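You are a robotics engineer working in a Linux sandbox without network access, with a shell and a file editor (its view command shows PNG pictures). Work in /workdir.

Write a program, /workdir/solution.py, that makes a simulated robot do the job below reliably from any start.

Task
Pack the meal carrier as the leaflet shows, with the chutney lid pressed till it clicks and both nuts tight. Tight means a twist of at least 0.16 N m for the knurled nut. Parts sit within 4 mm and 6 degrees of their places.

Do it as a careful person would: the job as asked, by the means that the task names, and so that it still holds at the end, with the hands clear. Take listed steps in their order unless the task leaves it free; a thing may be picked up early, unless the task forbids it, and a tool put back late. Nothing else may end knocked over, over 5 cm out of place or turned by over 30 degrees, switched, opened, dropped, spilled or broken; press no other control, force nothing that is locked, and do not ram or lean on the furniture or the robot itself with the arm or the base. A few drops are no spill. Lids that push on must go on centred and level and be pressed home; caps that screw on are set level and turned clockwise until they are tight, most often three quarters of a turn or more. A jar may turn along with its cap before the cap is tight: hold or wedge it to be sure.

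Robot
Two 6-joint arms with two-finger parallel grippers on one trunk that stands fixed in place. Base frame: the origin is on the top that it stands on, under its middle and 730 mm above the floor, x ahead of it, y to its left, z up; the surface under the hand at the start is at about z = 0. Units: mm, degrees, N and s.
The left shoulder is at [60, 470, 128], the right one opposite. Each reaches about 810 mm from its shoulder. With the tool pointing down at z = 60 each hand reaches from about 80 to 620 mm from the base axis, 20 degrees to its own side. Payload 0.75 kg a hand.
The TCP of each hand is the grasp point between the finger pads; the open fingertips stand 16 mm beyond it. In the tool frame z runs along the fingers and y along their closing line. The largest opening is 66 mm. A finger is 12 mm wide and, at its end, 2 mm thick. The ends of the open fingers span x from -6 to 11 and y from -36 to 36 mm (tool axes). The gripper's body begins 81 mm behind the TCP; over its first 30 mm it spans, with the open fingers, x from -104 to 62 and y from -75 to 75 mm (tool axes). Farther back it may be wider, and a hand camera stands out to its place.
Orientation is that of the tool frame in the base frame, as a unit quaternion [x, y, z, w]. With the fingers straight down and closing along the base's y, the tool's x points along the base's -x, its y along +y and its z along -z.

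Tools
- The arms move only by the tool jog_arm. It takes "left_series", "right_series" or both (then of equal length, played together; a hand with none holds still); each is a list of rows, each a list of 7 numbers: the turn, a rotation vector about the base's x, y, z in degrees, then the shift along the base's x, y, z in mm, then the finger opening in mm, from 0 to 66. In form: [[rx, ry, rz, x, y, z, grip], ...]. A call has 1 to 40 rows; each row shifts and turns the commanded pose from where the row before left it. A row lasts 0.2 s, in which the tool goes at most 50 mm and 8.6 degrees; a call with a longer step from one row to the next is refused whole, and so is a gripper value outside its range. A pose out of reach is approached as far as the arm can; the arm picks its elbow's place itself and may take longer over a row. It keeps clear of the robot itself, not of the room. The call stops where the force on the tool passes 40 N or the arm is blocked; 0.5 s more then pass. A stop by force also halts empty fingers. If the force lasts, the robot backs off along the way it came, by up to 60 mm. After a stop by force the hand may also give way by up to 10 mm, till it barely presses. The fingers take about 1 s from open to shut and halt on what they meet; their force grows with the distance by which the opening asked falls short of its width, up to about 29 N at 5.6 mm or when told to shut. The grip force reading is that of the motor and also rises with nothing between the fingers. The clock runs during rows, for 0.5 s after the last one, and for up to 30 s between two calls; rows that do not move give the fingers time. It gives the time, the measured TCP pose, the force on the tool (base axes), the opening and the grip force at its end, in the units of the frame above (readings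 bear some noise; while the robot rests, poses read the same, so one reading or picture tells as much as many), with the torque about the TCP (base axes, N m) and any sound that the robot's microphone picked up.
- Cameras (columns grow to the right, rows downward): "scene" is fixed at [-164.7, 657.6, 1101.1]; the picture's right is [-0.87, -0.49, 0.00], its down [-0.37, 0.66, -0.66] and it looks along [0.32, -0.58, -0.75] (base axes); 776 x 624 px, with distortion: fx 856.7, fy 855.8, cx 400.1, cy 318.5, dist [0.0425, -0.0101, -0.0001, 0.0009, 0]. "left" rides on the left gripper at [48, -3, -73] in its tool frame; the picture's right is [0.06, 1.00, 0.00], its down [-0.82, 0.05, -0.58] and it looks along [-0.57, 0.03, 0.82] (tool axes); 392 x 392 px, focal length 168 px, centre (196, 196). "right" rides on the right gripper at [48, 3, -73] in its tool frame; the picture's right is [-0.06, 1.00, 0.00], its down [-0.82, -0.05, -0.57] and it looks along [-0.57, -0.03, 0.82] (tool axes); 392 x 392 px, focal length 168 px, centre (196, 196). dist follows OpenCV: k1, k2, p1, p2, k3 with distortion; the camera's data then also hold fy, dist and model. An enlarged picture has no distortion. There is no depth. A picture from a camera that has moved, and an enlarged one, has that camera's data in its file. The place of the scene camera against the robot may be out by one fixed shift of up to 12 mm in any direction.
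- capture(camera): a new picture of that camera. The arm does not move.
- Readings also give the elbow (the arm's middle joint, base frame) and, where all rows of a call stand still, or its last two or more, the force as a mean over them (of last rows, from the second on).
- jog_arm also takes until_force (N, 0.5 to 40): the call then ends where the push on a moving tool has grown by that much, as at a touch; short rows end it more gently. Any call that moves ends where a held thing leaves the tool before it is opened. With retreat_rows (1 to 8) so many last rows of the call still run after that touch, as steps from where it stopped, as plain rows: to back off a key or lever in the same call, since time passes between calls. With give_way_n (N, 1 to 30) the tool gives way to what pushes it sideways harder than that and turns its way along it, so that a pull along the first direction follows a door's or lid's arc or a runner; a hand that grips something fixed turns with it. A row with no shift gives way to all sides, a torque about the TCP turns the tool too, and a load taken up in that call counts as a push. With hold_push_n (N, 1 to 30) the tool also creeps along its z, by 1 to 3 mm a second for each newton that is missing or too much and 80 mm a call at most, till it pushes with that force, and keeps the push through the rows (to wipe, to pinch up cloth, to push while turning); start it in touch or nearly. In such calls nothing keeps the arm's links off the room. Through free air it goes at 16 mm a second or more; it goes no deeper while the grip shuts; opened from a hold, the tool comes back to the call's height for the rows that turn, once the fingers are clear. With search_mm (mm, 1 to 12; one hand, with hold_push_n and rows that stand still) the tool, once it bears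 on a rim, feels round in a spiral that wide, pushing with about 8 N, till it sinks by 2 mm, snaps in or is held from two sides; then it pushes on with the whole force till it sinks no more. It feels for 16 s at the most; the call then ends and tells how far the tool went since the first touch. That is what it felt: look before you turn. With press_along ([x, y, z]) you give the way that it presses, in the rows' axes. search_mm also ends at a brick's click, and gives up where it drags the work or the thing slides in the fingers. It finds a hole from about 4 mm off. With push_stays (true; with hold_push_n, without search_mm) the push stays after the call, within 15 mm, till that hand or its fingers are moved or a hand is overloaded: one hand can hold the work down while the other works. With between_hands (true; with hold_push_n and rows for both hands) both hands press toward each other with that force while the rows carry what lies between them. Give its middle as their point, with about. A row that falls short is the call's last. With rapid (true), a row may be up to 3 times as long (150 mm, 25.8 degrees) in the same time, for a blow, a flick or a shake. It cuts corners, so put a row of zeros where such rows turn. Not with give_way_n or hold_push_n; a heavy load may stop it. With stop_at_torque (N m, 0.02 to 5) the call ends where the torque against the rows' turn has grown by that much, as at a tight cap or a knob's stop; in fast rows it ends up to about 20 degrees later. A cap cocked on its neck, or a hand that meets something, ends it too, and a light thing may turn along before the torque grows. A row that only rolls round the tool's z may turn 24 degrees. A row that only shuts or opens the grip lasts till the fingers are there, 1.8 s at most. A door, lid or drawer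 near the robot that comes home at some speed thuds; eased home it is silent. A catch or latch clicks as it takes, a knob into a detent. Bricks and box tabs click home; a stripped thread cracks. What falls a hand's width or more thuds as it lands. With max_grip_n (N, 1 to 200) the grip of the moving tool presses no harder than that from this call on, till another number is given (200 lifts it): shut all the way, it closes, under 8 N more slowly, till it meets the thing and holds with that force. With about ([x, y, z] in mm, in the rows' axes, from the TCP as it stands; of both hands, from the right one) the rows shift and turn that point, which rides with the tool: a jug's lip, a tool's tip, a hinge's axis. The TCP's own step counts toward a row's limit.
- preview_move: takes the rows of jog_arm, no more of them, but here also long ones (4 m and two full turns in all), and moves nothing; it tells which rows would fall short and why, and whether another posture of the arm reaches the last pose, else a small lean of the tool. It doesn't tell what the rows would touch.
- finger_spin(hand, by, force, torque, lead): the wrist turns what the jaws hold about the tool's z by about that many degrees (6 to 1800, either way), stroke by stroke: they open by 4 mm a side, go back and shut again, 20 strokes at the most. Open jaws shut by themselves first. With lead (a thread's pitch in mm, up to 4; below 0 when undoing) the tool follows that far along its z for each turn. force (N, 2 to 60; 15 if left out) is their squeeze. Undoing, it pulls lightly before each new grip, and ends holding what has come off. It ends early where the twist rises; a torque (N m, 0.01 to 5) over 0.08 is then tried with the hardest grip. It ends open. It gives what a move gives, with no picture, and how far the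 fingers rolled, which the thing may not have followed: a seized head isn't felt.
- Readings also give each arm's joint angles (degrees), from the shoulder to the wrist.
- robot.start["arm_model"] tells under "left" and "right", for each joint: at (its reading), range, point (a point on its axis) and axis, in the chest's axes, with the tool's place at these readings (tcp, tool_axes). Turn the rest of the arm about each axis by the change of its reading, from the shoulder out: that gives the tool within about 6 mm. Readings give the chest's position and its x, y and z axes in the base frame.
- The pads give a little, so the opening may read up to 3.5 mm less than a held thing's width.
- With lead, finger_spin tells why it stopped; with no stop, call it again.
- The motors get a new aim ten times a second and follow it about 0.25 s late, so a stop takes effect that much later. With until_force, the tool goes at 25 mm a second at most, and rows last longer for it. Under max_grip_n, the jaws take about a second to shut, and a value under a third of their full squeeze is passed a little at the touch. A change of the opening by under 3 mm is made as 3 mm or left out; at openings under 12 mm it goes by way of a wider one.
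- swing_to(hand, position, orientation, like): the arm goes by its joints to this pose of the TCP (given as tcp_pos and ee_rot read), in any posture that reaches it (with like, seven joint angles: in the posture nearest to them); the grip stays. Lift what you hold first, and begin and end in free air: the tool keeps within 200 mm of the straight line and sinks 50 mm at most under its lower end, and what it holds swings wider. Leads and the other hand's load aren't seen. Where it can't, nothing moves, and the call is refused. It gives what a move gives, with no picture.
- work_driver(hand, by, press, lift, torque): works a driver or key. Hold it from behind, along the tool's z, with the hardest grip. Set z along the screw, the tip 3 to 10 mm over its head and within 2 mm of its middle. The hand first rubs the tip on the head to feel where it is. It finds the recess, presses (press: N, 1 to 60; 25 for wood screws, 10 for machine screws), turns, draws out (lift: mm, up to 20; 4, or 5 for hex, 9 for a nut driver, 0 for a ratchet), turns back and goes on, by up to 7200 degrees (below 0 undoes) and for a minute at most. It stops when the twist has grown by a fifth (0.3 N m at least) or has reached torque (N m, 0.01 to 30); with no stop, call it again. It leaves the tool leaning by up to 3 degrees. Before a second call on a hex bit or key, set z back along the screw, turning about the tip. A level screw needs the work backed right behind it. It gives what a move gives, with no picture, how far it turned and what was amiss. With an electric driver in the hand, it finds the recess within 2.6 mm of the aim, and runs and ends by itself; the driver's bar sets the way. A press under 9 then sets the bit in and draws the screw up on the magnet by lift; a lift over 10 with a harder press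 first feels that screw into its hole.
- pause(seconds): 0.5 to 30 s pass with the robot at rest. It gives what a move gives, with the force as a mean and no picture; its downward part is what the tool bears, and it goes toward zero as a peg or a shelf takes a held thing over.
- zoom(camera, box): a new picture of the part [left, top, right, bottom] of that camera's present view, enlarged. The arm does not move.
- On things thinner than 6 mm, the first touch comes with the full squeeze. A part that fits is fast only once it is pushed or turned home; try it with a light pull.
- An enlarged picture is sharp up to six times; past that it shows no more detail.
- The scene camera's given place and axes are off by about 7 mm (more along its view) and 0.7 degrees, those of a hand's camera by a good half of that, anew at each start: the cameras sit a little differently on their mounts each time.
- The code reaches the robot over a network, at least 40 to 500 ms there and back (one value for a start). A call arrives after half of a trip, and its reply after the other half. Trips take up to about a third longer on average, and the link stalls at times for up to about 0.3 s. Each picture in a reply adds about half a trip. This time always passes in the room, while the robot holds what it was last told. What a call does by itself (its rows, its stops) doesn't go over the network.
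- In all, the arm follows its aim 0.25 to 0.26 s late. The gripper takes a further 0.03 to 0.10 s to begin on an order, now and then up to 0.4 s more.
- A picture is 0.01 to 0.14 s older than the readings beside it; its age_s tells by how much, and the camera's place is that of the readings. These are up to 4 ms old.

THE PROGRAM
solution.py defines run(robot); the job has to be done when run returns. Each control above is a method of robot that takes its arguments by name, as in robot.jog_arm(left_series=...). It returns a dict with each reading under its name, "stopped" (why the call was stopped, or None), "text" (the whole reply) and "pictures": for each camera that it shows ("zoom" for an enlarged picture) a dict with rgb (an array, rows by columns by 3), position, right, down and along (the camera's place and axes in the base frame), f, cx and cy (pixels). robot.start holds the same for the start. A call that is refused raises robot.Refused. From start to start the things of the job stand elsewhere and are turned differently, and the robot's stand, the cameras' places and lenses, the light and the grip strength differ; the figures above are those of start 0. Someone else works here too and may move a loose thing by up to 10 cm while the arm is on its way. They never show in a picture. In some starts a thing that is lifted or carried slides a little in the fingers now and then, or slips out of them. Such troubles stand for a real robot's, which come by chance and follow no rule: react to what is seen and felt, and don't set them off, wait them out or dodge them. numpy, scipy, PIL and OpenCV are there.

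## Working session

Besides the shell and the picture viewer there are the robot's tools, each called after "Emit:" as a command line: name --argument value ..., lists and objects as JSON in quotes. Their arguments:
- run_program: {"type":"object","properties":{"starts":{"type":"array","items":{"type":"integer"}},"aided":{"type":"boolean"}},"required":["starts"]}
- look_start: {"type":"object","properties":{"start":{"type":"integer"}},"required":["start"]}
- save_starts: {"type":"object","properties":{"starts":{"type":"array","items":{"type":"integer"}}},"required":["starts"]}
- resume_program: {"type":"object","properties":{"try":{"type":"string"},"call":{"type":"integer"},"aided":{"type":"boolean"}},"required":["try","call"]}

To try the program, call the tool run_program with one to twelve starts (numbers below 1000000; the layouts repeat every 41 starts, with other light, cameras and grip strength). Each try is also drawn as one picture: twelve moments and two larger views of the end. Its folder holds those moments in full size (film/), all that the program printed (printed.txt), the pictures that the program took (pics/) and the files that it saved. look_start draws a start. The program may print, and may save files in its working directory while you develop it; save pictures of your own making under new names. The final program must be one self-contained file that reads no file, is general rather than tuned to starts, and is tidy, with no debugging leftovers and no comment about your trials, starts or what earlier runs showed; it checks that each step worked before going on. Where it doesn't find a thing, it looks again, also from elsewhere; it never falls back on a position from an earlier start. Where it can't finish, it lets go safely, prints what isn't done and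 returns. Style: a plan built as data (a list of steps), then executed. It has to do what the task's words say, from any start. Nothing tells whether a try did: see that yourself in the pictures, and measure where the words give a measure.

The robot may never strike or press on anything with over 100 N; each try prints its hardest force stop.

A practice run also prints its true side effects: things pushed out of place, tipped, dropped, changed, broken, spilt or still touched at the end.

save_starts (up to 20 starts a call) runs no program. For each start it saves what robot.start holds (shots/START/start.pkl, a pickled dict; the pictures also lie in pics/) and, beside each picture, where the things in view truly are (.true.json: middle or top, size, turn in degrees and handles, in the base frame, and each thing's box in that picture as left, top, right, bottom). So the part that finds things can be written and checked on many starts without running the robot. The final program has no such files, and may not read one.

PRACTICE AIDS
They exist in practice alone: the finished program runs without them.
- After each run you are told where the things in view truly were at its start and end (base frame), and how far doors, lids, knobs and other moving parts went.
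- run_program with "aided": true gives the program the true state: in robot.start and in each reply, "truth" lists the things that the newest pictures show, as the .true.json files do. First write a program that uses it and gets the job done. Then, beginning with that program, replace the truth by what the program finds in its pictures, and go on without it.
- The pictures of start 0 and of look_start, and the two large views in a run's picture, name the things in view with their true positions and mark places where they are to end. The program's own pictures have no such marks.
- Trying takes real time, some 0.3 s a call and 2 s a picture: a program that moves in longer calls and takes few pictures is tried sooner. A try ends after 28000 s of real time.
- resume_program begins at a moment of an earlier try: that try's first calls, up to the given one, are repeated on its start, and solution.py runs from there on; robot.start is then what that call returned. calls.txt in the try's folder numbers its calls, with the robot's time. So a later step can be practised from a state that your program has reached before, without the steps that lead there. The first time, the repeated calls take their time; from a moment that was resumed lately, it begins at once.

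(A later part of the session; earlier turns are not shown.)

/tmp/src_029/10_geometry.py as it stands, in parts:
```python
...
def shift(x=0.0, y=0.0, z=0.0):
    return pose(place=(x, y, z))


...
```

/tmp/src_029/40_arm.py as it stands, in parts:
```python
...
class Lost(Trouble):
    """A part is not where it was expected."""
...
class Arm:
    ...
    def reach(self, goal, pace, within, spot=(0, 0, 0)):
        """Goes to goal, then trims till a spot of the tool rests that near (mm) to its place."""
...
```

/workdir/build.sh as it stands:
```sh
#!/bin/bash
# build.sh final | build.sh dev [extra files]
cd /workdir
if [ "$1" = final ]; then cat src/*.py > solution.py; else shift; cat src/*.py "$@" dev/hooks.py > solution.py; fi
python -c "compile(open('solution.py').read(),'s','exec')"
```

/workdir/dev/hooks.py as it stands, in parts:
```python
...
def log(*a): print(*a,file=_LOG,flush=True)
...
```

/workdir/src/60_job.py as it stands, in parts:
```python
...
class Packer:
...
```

```bash
cd /workdir && cat dev/inject.py; cat dev/resume.py; cat dev/hooks.py; cat dev/lg.sh; ls runs | tail -30
```

```text
# ======== fault injection (development only)
_fetch=Packer.fetch;_TODO={}
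def _inject(self,arm,part,seats):
    if 'set' not in _TODO:
        _TODO['set']=1;key=min(START_KEYS,key=lambda k:norm(np.array(START_KEYS[k])-np.r_[self.arms['left'].zero,self.arms['right'].zero]))
        _TODO.update(DROPS.get(key,{}));log('start',key,_TODO)
    spec=_TODO.pop(part.name,None)
    if spec is None: return _fetch(self,arm,part,seats)
    log('INJECT',part.name,spec)
    if spec[0]=='drop':
        _,axis,deg,rise,dx,dy=spec;_fetch(self,arm,part,seats)
        arm.go(shift(z=35)@arm.pose,pace=10);up=shift(z=rise-35)@arm.pose
        arm.go(up,twist(np.r_[np.radians(deg)*np.array(axis),dx,dy,0],up[:3,3])@up,pace=15)
        arm.grip(66);arm.grip(66)
    elif spec[0]=='place':
        if not self.pick(arm,part,[part.pose],[pinch((0,0,9.5),0,40)]): raise Trouble('inject pick failed')
        xy=arm.carrier[:2,3]+spec[1:];P=lambda z:pinch((*xy,z),np.degrees(np.arctan2(-spec[2],-spec[1])),40)
        arm.go(shift(z=45)@arm.pose,backed(P(20),70),P(20),pace=15);arm.reach(P(11),5,2);arm.grip(50);arm.back_off(70)
    else:
        r=14 if part.kind=='nut' else 18
        if not self.pick(arm,part,[part.pose],[pinch((0,0,9.5),0,-33)]): raise Trouble('inject pick failed')
        yaw=yaw_of(arm.pose)+180;xy=(part.pose[:2,3]+self.bench[arm.side][:2])/2;z0=part.pose[2,3]
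        P=lambda z,lean:pinch((*xy,z0+z),yaw,lean)
        arm.go(shift(z=45)@arm.pose,P(60,0),P(50,50),pace=15);arm.reach(P(r+2,50),5,2);arm.grip(60)
        if spec[0]=='over':
            arm.go(P(r+1,8),P(r,-38),pace=12);arm.reach(P(r,-38),5,1.5);arm.grip(0,15);log('inject width',arm.width)
            arm.go(P(45,-38),P(45,45),pace=15);arm.reach(P(13,45),5,2);arm.grip(60)
        arm.back_off(60)
    arm.grip(0);raise Trouble('injected')
Packer.fetch=_inject
# resume.py RUN:STEP[:UNTIL[:CALL]] ... -> /tmp/resume.py ; with CALL the step begins with a recovery
import sys,glob,pickle,base64
out=[]
for a in sys.argv[1:]:
    a=a.split(':');d='/workdir/runs/'+a[0];st=pickle.load(open(d+'/states.pkl','rb'))[int(a[1])]
    st['until']=int(a[2]) if len(a)>2 else 99;st['recover']=len(a)>3
    if st['recover']: st['n']=int(a[3])
    st['clock']=float([l for l in open(d+'/log.txt') if l.startswith(' #') and ' t=' in l and int(l.split()[0][1:])<=st['n']][-1].split()[1][2:])
    out.append(st);print(d,'call',st['n'],st['clock'])
open('/tmp/resume.py','w').write('\nRESUME=%r\n'%base64.b64encode(pickle.dumps(out)).decode())

# ======== development hooks (not part of the final program)
import pickle, time, traceback, base64
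import ctypes,resource
cv2.setNumThreads(1);_T0=time.time()
    for _n in ('scipy_openblas_set_num_threads','scipy_openblas_set_num_threads64_'):
        try: getattr(ctypes.CDLL(_l),_n)(1)
        except Exception: pass
np.set_printoptions(precision=1,suppress=True,linewidth=220)
_LOG=open('log.txt','w');_REC=[];_SPY=[None]
KIND={'meal carrier frame':'frame','rice meal tin':'rice tin','lentil meal tin':'lentil tin','date meal tin':'date tin','meal carrier lid':'carrier lid','carrying handle':'handle','chutney pot':'chutney pot','chutney lid':'chutney lid','knurled nut':'nut','carrier spoon':'spoon'}
def log(*a): print(*a,file=_LOG,flush=True)
def d6(d): return 'rot %s mm %s'%(np.degrees(d[:3]).round(1),d[3:].round(1))
def p6(T): return '%s tilt %s yaw %.1f'%(T[:3,3].round(1),np.degrees(T[:2,2]).round(1),yaw_of(T))
class Spy:
    def __init__(s,r,n=0): s._r=r;s.start=r.start;s.Refused=r.Refused;s.n=n;s.pics=0;s.truth=r.start.get('truth')
    def __getattr__(s,name):
        f=getattr(s._r,name)
        def call(**k):
            try: r=f(**k)
            except s.Refused as e: log(' REFUSED',name,e);raise
            s.n+=1
            if r.get('truth') is not None and r.get('pictures'): s.truth=r['truth']
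            extra=[l for l in r['text'].split('\n') if l and not l.startswith(('left_','right_','chest','clock','left joints allow','right joints allow'))]
            if name in('zoom','capture'):
                s.pics+=1;log(' #%d %s'%(s.n,name),*k.values(),[l for l in extra if 'heard' in l] or '')
            else:
                h='left' if 'left_series' in k or k.get('hand')=='left' else 'right'
                o={a:b for a,b in k.items() if 'series' not in a}
                if h+'_tcp_pos' in r: log(' #%d t=%.0f %s %s'%(s.n,r['clock'],name[:3],h[0]),len(k.get(h+'_series',[])),o or '',r[h+'_tcp_pos'],'F',r[h+'_force'],'w',r[h+'_gripper_width'],r[h+'_grasp_force'],'STOP '+r['stopped'] if r['stopped'] else '',extra or '',r[h+'_ft_torque'] if o else '')
            return r
        return call
def _wrap(cls,name):
    def deco(fn):
        old=getattr(cls,name);setattr(cls,name,lambda self,*a,**k: fn(old,self,*a,**k))
    return deco
@_wrap(Arm,'picture')
def _(old,self,*a,**k):
    p=dict(old(self,*a,**k));p['n']=self.robot.n;p['truth']=self.robot.truth;return p
_find_mount=find_mount
def find_mount(*a):
    m=_find_mount(*a);log('mount',m[:3,3]);return m
@_wrap(Arm,'view')
def _(old,self,p,angles):
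    v=old(self,p,angles);v.n=p['n'];v.side=self.side;v.truth=p['truth'];v.tool=v.pose@inv(self.mount);v.width=self.width;v.first=v.pose
    v.rec=dict(n=v.n,side=v.side,png=cv2.imencode('.png',v.rgb)[1],f=v.focal,cx=v.centre[0],cy=v.centre[1],pose=v.pose,first=v.pose,angles=v.angles,truth=v.truth,tool=v.tool,width=v.width,clear=np.packbits(v.clear),fit=[])
    _REC.append(v.rec)
    if len(_REC)>5: pickle.dump(_REC.pop(0),_VF);_VF.flush()
    return v
_VF=open('views.pkl','wb')
_FITS=[]
@_wrap(Fit,'refine')
def _(old,self,*a,**k):
    old(self,*a,**k);return self
@_wrap(Fit,'place')
def _(old,self,*a,**k):
    old(self,*a,**k)
    for v in self.views:
        if hasattr(v,'rec'): v.rec.update(fit=[(p.name,p.kind,p.pose,0,0) for p in self.screens if isinstance(p,Part)],pose=v.pose)
_fitted=fitted
def fitted(*a,**k):
    f=_fitted(*a,**k);_FITS[:]=[_q(f)];return f
def _q(f): return ' '.join('%s:%s=%.2f/%d'%(k[0].side[0],k[1].name.replace(' ','')[:9],q,f.count[k]) for k,q in f.support.items())
@_wrap(Packer,'locate')
def _(old,self,arm,part,*a):
    b=part.pose;r=old(self,arm,part,*a);log('locate',part.name if part.kind not in FALLS else part.kind,r,_FITS[-1],d6(difference(part.pose,b)),'at',p6(part.pose));return r
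_measure=measure
def measure(a,b,stack,part,*r):
    f=_measure(a,b,stack,part,*r);log('watch',part.name,p6(part.pose),'|',_q(f))
    T={t.kind:t for t in true_parts(b.truth)}
    if 'frame' in T:
        for t in true_parts(b.truth):
            if t.kind==part.kind and norm((inv(T['frame'].pose)@t.pose)[:2,3]-part.pose[:2,3])<60: log('      truth',(inv(T['frame'].pose)@t.pose)[:3,3].round(1),'tilt',t.tilt,'yaw',wrap(yaw_of(t.pose)-yaw_of(T['frame'].pose)))
    return f
@_wrap(Packer,'watch')
def _(old,self,arm,part,*a,**k):
    c={s:x.carrier for s,x in self.arms.items()};h=arm.hold;f=old(self,arm,part,*a,**k)
    log('     ',*['%s %s'%(s[0],d6(difference(x.carrier@shift(z=100),c[s]@shift(z=100)))) for s,x in self.arms.items()],'slip '+d6(difference(arm.pose@arm.hold,arm.pose@h)) if arm.held else '')
    return f
@_wrap(Packer,'recover')
def _(old,self,*a,**k):
    log('RECOVER')
    try: return old(self,*a,**k)
    except Exception as e: log('TROUBLE in recover',repr(e));raise
_detect=detect
def detect(views,part,others,sign,*a):
    t=time.process_time();r=_detect(views,part,others,sign,*a)
    c=[x for v in views for x in true_parts(v.truth) if x.kind==part.kind]
    b=min(c,key=lambda x:norm(x.pose[:3,3]-part.pose[:3,3])) if r and c else None
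    log('detect',part.kind,len(views),r,'%.1fs'%(time.process_time()-t),p6(part.pose) if r else '','err %s %.0f'%((part.pose-b.pose)[:2,3].round(),wrap(yaw_of(part.pose)-yaw_of(b.pose),180)) if b else '');return r
_evidence=evidence
def evidence(views,guess,place,others):
    q=_evidence(views,guess,place,others);log('evidence',guess.kind,'%.0f'%q,p6(guess.pose) if q else '',[(t['centre'],t['tilt'],t['yaw']) for t in views[0].truth or [] if KIND.get(t['name'])==guess.upright_kind]);return q
@_wrap(Packer,'choose_grip')
def _(old,self,arm,part,seats,grips):
    try: g=old(self,arm,part,seats,grips)
    except Cramped: log('CRAMPED',part.kind);raise
    log('grip',part.kind,p6(part.pose@g),'crowding %.2f effort %.2f'%(crowding(part.pose@g,HANDLING[part.kind].gap,self.obstacles(arm,part)),arm.effort(part.pose@g)));return g
@_wrap(Arm,'torque')
def _(old,self):
    t=old(self);log('torque %.3f'%t,'yaw %.1f'%yaw_of(self.pose),'w',self.width);return t
@_wrap(Arm,'reach')
def _(old,self,goal,pace,within,spot=(0,0,0)):
    n=self.robot.n;old(self,goal,pace,within,spot);log('reach',self.robot.n-n,'calls within',round(within,2),'miss',self.miss(goal,spot).round(1),'lean %.1f'%np.degrees(norm(difference(goal,self.pose)[:2])))
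def dump():
    for e in _REC: pickle.dump(e,_VF)
    _VF.close()
def true_parts(truth):
    out=[]
    for t in truth or []:
        if t['name'] not in KIND: continue
        T=upright([*t['centre'][:2],t['foot_top_z'][0]],t['yaw'])
        if 'frame' in t['name']: T=T@shift(y=13.6)
        out.append(Part(KIND[t['name']],T));out[-1].tilt=t.get('tilt')
    return out
_STATES={}
def _save(pk,i):
    P=lambda d:{n:dict(p.__dict__,shapes=None) for n,p in d.items()}
    st=dict(i=i,n=pk.robot.n,arms={s:{k:v for k,v in a.__dict__.items() if k not in('robot','reply','held')} for s,a in pk.arms.items()},loose={s:P(d) for s,d in pk.loose.items()},packed=P(pk.packed),held={s:a.held and a.held.name for s,a in pk.arms.items()},
        rest={k:v for k,v in pk.__dict__.items() if k not in('robot','arms','loose','packed','held','stand')},stand=pk.stand and pk.stand.pose)
    _STATES[i]=st;pickle.dump(_STATES,open('states.pkl','wb'))
def _restore(st,robot):
    def P(d):
        out={}
        for n,e in d.items(): out[n]=Part(n);out[n].__dict__.update({k:v for k,v in e.items() if k!='shapes'});out[n].become(out[n].kind)
        return out
    pk=Packer.__new__(Packer);pk.robot=robot;pk.arms={};pk.__dict__.update(st['rest']);pk.stand=None if st.get('stand') is None else Part('spoon stand',st['stand'])
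    for s,d in st['arms'].items(): a=pk.arms[s]=Arm.__new__(Arm);a.command=Rotation.from_matrix(DOWN[:3,:3]);a.__dict__.update(d);a.robot=robot
    pk.loose={s:P(d) for s,d in st['loose'].items()};pk.packed=P(st['packed'])
    for s,a in pk.arms.items(): a.held=pk.loose[s].get(st['held'][s]);a.reply=robot.start
    return pk
_PLAN=list(PLAN)
for _name in {s.action.replace(' ','_') for s in PLAN}:
    @_wrap(Packer,_name)
    def _(old,self,arm,step,*a,**k):
        i=_PLAN.index(step)
        if i not in _STATES: _save(self,i)
        log('=== STEP',i,step.action,step.part,'from call',self.robot.n,'cpu %.0f wall %.0f rss %d'%(time.process_time(),time.time()-_T0,resource.getrusage(0).ru_maxrss/1024))
        try: return old(self,arm,step,*a,**k)
        except Exception as e: log('TROUBLE',repr(e));raise
_run=run
def run(robot):
    global Packer
    st=min(pickle.loads(base64.b64decode(RESUME)),key=lambda s:abs(s['clock']-robot.start['clock'])+1000*min(norm(np.radians(robot.start[h+'_joint angles'])[Arm.JOINTS]-s['arms'][h]['angles']) for h in('left','right'))) if 'RESUME' in globals() else None
    spy=_SPY[0]=Spy(robot,st['n'] if st else 0);t=time.process_time()
    if st:
        pk=_restore(st,spy);Packer.__new__=lambda cls,*a:pk;Packer.__init__=lambda *a:None;PLAN[:]=_PLAN[st['i']:st['until']+1];log('resumed',st['i'],st['n'],st['clock'],robot.start['clock'])
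        if st['recover']:
            a=pk.arms[PLAN[0].side];a.take(robot.start);a.slack=np.zeros(6);a.opening=0 if a.width<1 else a.width;a.command=Rotation.from_quat(robot.start[a.side+'_ee_rot']);name=PLAN[0].action.replace(' ','_');real=getattr(Packer,name)
            def first(*a):
                if st.pop('recover',0): raise Trouble('resumed')
                return real(*a)
            setattr(Packer,name,first)
    if 'UNTIL' in globals(): PLAN[:]=[s for s in PLAN if _PLAN.index(s)<=UNTIL]
    try: _run(spy)
    except Exception: log(traceback.format_exc());print(traceback.format_exc()[-500:])
    finally: dump();print('calls',spy.n,'pics',spy.pics,'cpu %.0f'%(time.process_time()-t))
#!/bin/bash
# lg.sh RUN FROMSTEP TOSTEP [width] : compact log
awk -v a="$2" -v b="$3" '/^=== STEP/{s=$3} s>=a && s<=b' runs/$1*/log.txt | grep -v "zoom\|capture\|^      l rot" | sed -E 's/ +/ /g; s/\[ /[/g; s/ \]/]/g; s/(frame|ricetin|lentiltin|datetin|chutneypo|chutneyli|carrierli)=/\1=/g; s/ricetin/ri/g; s/lentiltin/le/g; s/datetin/da/g; s/carrierli/lid/g; s/chutneypo/pot/g; s/chutneyli/cap/g; s/frame=/fr=/g; s/handle=/ha=/g; s/=0\././g; s/ jog//; s/\.0([],])/\1/g' | cut -c1-${4:-230}
027_start59
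027_start60
027_start82
027_start83
027_start84
027_start85
027_start86
027_start87
027_start88
027_start89
028_start20
028_start21
028_start22
028_start23
028_start24
028_start25
028_start26
028_start27
028_start28
028_start29
029_start24
029_start61
029_start62
029_start63
029_start64
029_start65
029_start66
029_start67
029_start68
029_start69
```

```bash
cd /workdir
python dev/resume.py 029_start64:5:5
cat > /tmp/inj1.py <<'E'

# ======== fault injection (development only)
_lower=Packer.lower;_N=[0]
def _inj(self,arm,seat,height,pace):
    _N[0]+=1
    if _N[0]==2:
        log('INJECT bias')
        arm.reach(shift(x=2.6,y=1.0)@arm.pose,8,0.4)
    if _N[0]==3:
        log('INJECT lost');raise Lost('injected')
    return _lower(self,arm,seat,height,pace)
Packer.lower=_inj
E
./build.sh dev /tmp/resume.py /tmp/inj1.py; cat src/10_geometry.py | sed -n 1,60p
```

```text
/workdir/runs/029_start64 call 122 290.0
# ---------------------------------------------------------------- geometry

X, Y, Z = np.eye(3)
inv = np.linalg.inv
norm = np.linalg.norm


def pose(rotation=np.eye(3), place=(0, 0, 0)):
    T = np.eye(4)
    T[:3, :3], T[:3, 3] = rotation, place
    return T


def shift(x=0.0, y=0.0, z=0.0):
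    return pose(place=(x, y, z))


def turn(axis, degrees):
    axis = np.asarray(axis, float)
    return pose(Rotation.from_rotvec(axis / norm(axis) * np.radians(degrees)).as_matrix())


def upright(place, yaw):
    return shift(*place) @ turn(Z, yaw)


def apply(T, points):
    return np.asarray(points, float) @ T[:3, :3].T + T[:3, 3]


def twist(vector, origin):
    """The motion that turns by vector[:3] (radians) about origin and shifts by vector[3:]."""
    R = Rotation.from_rotvec(vector[:3]).as_matrix()
    return pose(R, origin - R @ origin + vector[3:])


def difference(goal, now):
    """The turn (radians) and the shift of the origin that lead from one pose to another."""
    return np.r_[Rotation.from_matrix(goal[:3, :3] @ now[:3, :3].T).as_rotvec(), goal[:3, 3] - now[:3, 3]]


def blend(a, b, share):
    return twist(share * difference(b, a), a[:3, 3]) @ a


def yaw_of(T):
    return np.degrees(np.arctan2(T[1, 0], T[0, 0]))


def tilt_of(T):
    return np.degrees(np.arccos(np.clip(T[2, 2], -1, 1)))


def wrap(degrees, period=360):
    return (degrees + period / 2) % period - period / 2


class Prism:
    """An upright solid: a disc or ring at a, or a bar from a to b, between two heights."""
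```

Emit:
resume_program --try "029_start64" --call 122 --aided true

```text
start 64: the program ran to its end; ended at 545 s after 143 calls; force stops 0; side effects: none; picture: runs/030_start64/film.png
truly, at the start (base frame, mm): meal carrier frame middle [347.0, -62.0, 84.0], turned -81.0 degrees; rice meal tin middle [246.0, 247.0, 25.0], turned -86.0 degrees; lentil meal tin middle [244.0, -364.0, 25.0], turned -91.0 degrees; date meal tin middle [396.0, 258.0, 25.0], turned -86.0 degrees; chutney pot middle [325.0, 118.0, 17.0], turned -86.0 degrees; meal carrier lid middle [378.0, -367.0, 12.0], turned -91.0 degrees; carrying handle middle [472.0, -355.0, 28.0], turned -91.0 degrees; carrier spoon middle [430.0, 120.0, 67.0], turned -86.0 degrees; chutney lid middle [225.0, 111.0, 12.0], turned -86.0 degrees; knurled nut middle [251.0, -229.0, 12.0], turned -91.0 degrees; knurled nut middle [351.0, -232.0, 12.0], turned -91.0 degrees; carrier parts tray middle [339.0, -331.0, 6.0], turned -91.0 degrees; meal tin tray middle [323.0, 218.0, 17.0], turned -86.0 degrees; meal carrier leaflet middle [618.0, -85.0, 133.0], turned -91.0 degrees
truly, at the end (base frame, mm): meal carrier frame middle [227.0, -25.0, 84.0], turned 180.0 degrees; rice meal tin middle [227.0, -37.0, 26.0], turned 0.0 degrees; lentil meal tin middle [228.0, -39.0, 68.0], turned 179.0 degrees; date meal tin middle [227.0, -40.0, 110.0], turned 0.0 degrees; chutney pot middle [325.0, 118.0, 17.0], turned -86.0 degrees; meal carrier lid middle [378.0, -367.0, 12.0], turned -91.0 degrees; carrying handle middle [472.0, -355.0, 28.0], turned -91.0 degrees; carrier spoon middle [430.0, 120.0, 67.0], turned -86.0 degrees; chutney lid middle [225.0, 111.0, 12.0], turned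 -86.0 degrees; knurled nut middle [351.0, -232.0, 12.0], turned -91.0 degrees; meal tin tray middle [323.0, 218.0, 17.0], turned -86.0 degrees; carrier parts tray middle [339.0, -331.0, 6.0], turned -91.0 degrees; meal carrier leaflet middle [618.0, -85.0, 133.0], turned -91.0 degrees
put on date tin: injected
The meal carrier is packed.
calls 265 pics 53 cpu 41
```

```bash
cd /workdir && dev/lg.sh 030_start64 5 5 170 | grep -v "^ #" | head -120
```

```text
=== STEP 5 put on date tin from call 122 cpu 1 wall 359 rss 96
grip date tin [449.5 262.7 50.] tilt [0. 0.] yaw 94.3 crowding 0.00 effort 0.61
locate date tin True l:da.82/596 rot [0. 0. -0.2] mm [-1. -0.4 0.3] at [397.7 261.5 4.3] tilt [0. 0.] yaw -85.9
reach 2 calls within 2 miss [-0.2 0.2 0.4 -1.6] lean 0.5
locate date tin True l:da.70/487 rot [0. 0. 0.1] mm [-0.3 0.1 0.] at [397.4 261.6 4.3] tilt [0. 0.] yaw -85.8
reach 2 calls within 1.2 miss [0.1 -0.4 0.3 -1.] lean 0.7
locate date tin True l:da.72/375 rot [0. 0. -1.1] mm [0.7 -0.4 -0.5] at [398.1 261.2 3.8] tilt [0. 0.] yaw -86.9
reach 2 calls within 1.2 miss [0. -1. 0.3 -0.9] lean 1.3
watch date tin [-5.7 -1. 180.4] tilt [0.6 4.] yaw -178.4 | r:fr.88/391 r:ri.81/199 r:le.87/426 r:da.76/500 l:fr.86/133 l:ri.85/60 l:le.89/128 l:da.68/428
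 truth [-5. 1.4 175.] tilt 4 yaw -173.0
reach 3 calls within 0.6 miss [0. 0.1 0.6 2.8] lean 0.9
watch date tin [1. -0.6 140.5] tilt [-0.7 0.5] yaw -174.2 | r:fr.87/425 r:ri.78/216 r:le.86/394 r:da.83/614 l:fr.74/162 l:ri.87/88 l:le.86/141 l:da.70/429
 truth [1. 0.4 139.] tilt 1 yaw -174.0
reach 8 calls within 0.6 miss [-0.1 0.4 -0.5 3.1] lean 0.1
watch date tin [0.4 -0.6 140.3] tilt [0. 0.] yaw -179.8 | r:fr.87/418 r:ri.82/216 r:le.87/394 r:da.84/615 l:fr.69/161 l:ri.79/90 l:le.86/148 l:da.71/418
 truth [0. 0.4 140.] tilt 0 yaw -180.0
watch date tin [0.8 -1.4 130.3] tilt [-0.1 0.3] yaw -179.8 | r:fr.86/442 r:ri.85/232 r:le.89/393 r:da.80/633 l:fr.71/168 l:ri.81/96 l:le.82/144 l:da.72/419
 truth [1. -0.6 129.] tilt 1 yaw -180.0
reach 1 calls within 0.8 miss [0.1 -0.4 -0. 0.2] lean 0.3
INJECT bias
reach 7 calls within 0.4 miss [0.4 2.1 0.4 2.9] lean 3.1
watch date tin [-4.6 -0.3 114.2] tilt [6.7 -0.3] yaw 179.4 | r:fr.88/461 r:ri.82/245 r:le.91/385 r:da.83/661 l:fr.75/150 l:ri.82/104 l:le.81/161 l:da.70/374
 truth [-2. 0.4 104.] tilt 7 yaw 179.0
watch date tin [-4.6 -1.3 129.6] tilt [6.8 0.9] yaw 179.7 | r:fr.88/436 r:ri.81/234 r:le.87/392 r:da.83/634 l:fr.77/155 l:ri.80/96 l:le.85/159 l:da.69/396
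 truth [-2. 0.4 118.] tilt 7 yaw 179.0
reach 8 calls within 0.8 miss [-0.3 -0.8 -0.3 -2.1] lean 2.2
watch date tin [0.1 -0.4 131.4] tilt [-2.1 -0.6] yaw -179.6 | r:fr.87/441 r:ri.84/233 r:le.88/394 r:da.79/622 l:fr.73/158 l:ri.80/80 l:le.85/127 l:da.70/402
 truth [-1. 0.4 128.] tilt 2 yaw -180.0
reach 2 calls within 0.5 miss [-0.1 0.5 -0. 0.9] lean 0.5
watch date tin [2.9 0.5 116.4] tilt [-4.7 -0.6] yaw -179.8 | r:fr.88/461 r:ri.84/247 r:le.89/385 r:da.81/660 l:fr.73/154 l:ri.76/84 l:le.84/104 l:da.71/388
 truth [1. 1.4 109.] tilt 5 yaw -180.0
watch date tin [-2.4 -0.5 127.7] tilt [2.4 1.2] yaw 179.9 | r:fr.86/446 r:ri.85/234 r:le.88/386 r:da.84/641 l:fr.74/159 l:ri.79/96 l:le.83/158 l:da.71/430
 truth [-2. 1.4 123.] tilt 3 yaw -180.0
reach 2 calls within 0.8 miss [-0.1 -0.5 0.5 1.3] lean 0.0
watch date tin [-0.2 0.5 126.2] tilt [-0.2 0.1] yaw -180.0 | r:fr.87/448 r:ri.83/236 r:le.87/389 r:da.81/645 l:fr.68/163 l:ri.81/97 l:le.83/159 l:da.71/422
 truth [-1. 1.4 125.] tilt 0 yaw -180.0
reach 4 calls within 0.5 miss [-0.2 -0.3 0.3 -0.3] lean 0.4
watch date tin [0.6 -1.3 111.5] tilt [-0.5 0.3] yaw -179.8 | r:fr.88/463 r:ri.82/251 r:le.90/385 r:da.80/672 l:fr.74/162 l:ri.84/101 l:le.86/119 l:da.72/388
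 truth [0. -0.6 110.] tilt 1 yaw -180.0
reach 1 calls within 0.8 miss [0.1 -0.2 0.4 -0.9] lean 0.4
INJECT lost
TROUBLE Lost('injected')
RECOVER
detect date tin 1 True 0.3s [394.2 261.3 4.] tilt [0. 0.] yaw -78.4 err [2. 4.] 1
evidence date tin 409 [394.4 260.9 3.6] tilt [0. 0.] yaw -78.5 [([392, 257, 25], 0, -79.0)]
=== STEP 5 put on date tin from call 210 cpu 24 wall 691 rss 217
grip date tin [444.7 268. 49.6] tilt [0. 0.] yaw 101.5 crowding 0.00 effort 0.62
locate date tin True l:da.79/597 rot [0. 0. 0.1] mm [0. -0.2 0.3] at [394.4 260.7 3.9] tilt [0. 0.] yaw -78.4
reach 2 calls within 2 miss [0.4 1.1 -0.2 -0.1] lean 0.1
locate date tin True l:da.71/492 rot [0. 0. -0.1] mm [-0.4 -0.3 0.4] at [394. 260.5 4.3] tilt [0. 0.] yaw -78.5
reach 2 calls within 1.2 miss [-0.1 0.1 -0.4 0.2] lean 0.3
locate date tin True l:da.75/368 rot [0. 0. 0.3] mm [0.9 -0.2 -0.1] at [394.8 260.2 4.2] tilt [0. 0.] yaw -78.2
reach 0 calls within 1.2 miss [0.3 0.9 -0.4 0.1] lean 0.3
watch date tin [-0.1 2.8 170.3] tilt [-0.2 4.2] yaw 178.5 | r:fr.86/395 r:ri.85/203 r:le.86/428 r:da.80/526 l:fr.77/140 l:ri.77/55 l:le.91/104 l:da.64/428
 truth [0. 5.4 165.] tilt 4 yaw 173.0
reach 3 calls within 0.6 miss [-0.1 0.3 0.5 0.9] lean 0.8
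watch date tin [1.3 -0.4 142.3] tilt [-0.4 0.8] yaw 174.5 | r:fr.88/424 r:ri.84/219 r:le.88/392 r:da.83/606 l:fr.80/146 l:ri.86/77 l:le.84/130 l:da.65/434
 truth [1. 0.4 140.] tilt 1 yaw 174.0
reach 5 calls within 0.6 miss [-0. -0.1 -0.1 1.9] lean 1.6
watch date tin [0.3 -0.7 141.] tilt [-1.4 0.9] yaw 179.9 | r:fr.86/421 r:ri.85/220 r:le.88/395 r:da.84/621 l:fr.75/150 l:ri.83/75 l:le.79/120 l:da.69/437
 truth [0. 0.4 138.] tilt 2 yaw -180.0
watch date tin [0.6 -1.6 124.9] tilt [-1.5 1.2] yaw 179.9 | r:fr.86/449 r:ri.83/235 r:le.86/389 r:da.81/648 l:fr.78/150 l:ri.83/76 l:le.79/108 l:da.67/421
 truth [0. -0.6 121.] tilt 2 yaw -180.0
reach 2 calls within 0.8 miss [0. 0.4 0.5 0.2] lean 0.1
watch date tin [0.5 2.2 122.4] tilt [0. -3.1] yaw 179.9 | r:fr.87/456 r:ri.84/239 r:le.88/391 r:da.79/631 l:fr.78/154 l:ri.83/86 l:le.85/152 l:da.68/409
 truth [0. 2.4 120.] tilt 3 yaw -180.0
watch date tin [1. -0.4 123.9] tilt [-0.5 0.2] yaw 179.6 | r:fr.87/453 r:ri.86/233 r:le.87/388 r:da.81/650 l:fr.79/152 l:ri.85/82 l:le.80/116 l:da.68/420
 truth [1. 0.4 123.] tilt 1 yaw 179.0
reach 1 calls within 0.8 miss [0.1 0.1 -0.3 -0.5] lean 0.4
watch date tin [0.4 -0.4 124.1] tilt [-0.4 0.3] yaw 180.0 | r:fr.86/448 r:ri.85/234 r:le.86/386 r:da.81/643 l:fr.80/152 l:ri.81/81 l:le.80/132 l:da.68/426
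 truth [0. 0.4 123.] tilt 1 yaw -180.0
reach 0 calls within 0.5 miss [0.1 0.1 -0.3 -0.] lean 0.5
watch date tin [0. 0.2 114.2] tilt [-0.4 0.2] yaw 180.0 | r:fr.88/462 r:ri.84/245 r:le.91/381 r:da.79/674 l:fr.77/148 l:ri.80/82 l:le.83/119 l:da.67/400
 truth [0. 1.4 113.] tilt 1 yaw -180.0
reach 0 calls within 0.8 miss [0. -0.1 0.3 0.] lean 0.4
watch date tin [0.9 -1.1 91.] tilt [-0.5 0.7] yaw 179.9 | r:fr.89/477 r:ri.81/254 r:le.90/343 r:da.82/692 l:fr.84/141 l:ri.79/88 l:le.77/59 l:da.71/355
 truth [0. -0.6 90.] tilt 1 yaw -180.0
reach 1 calls within 0.8 miss [-0.1 -0.2 0.7 -0.7] lean 0.4
watch date tin [0. 1.4 89.1] tilt [-0.2 -1.] yaw 179.8 | r:fr.87/477 r:ri.78/256 r:le.90/299 r:da.81/685 l:fr.86/119 l:ri.79/77 l:le.92/86 l:da.72/292
 truth [0. 1.4 88.] tilt 1 yaw -180.0
watch date tin [0. 1.4 88.9] tilt [-0.1 -0.2] yaw -179.9 | r:fr.87/479 r:ri.77/256 r:le.90/300 r:da.81/716 l:fr.84/503 l:ri.87/250 l:le.90/259 l:da.92/604
 truth [0. 1.4 89.] tilt 0 yaw -180.0
```

```bash
cd /workdir && ./build.sh dev && rm -rf /tmp/src_031 && cp -r src /tmp/src_031; df -h /workdir | tail -1
```

```text
/dev/vda        252G   12G   70G  14% /
```

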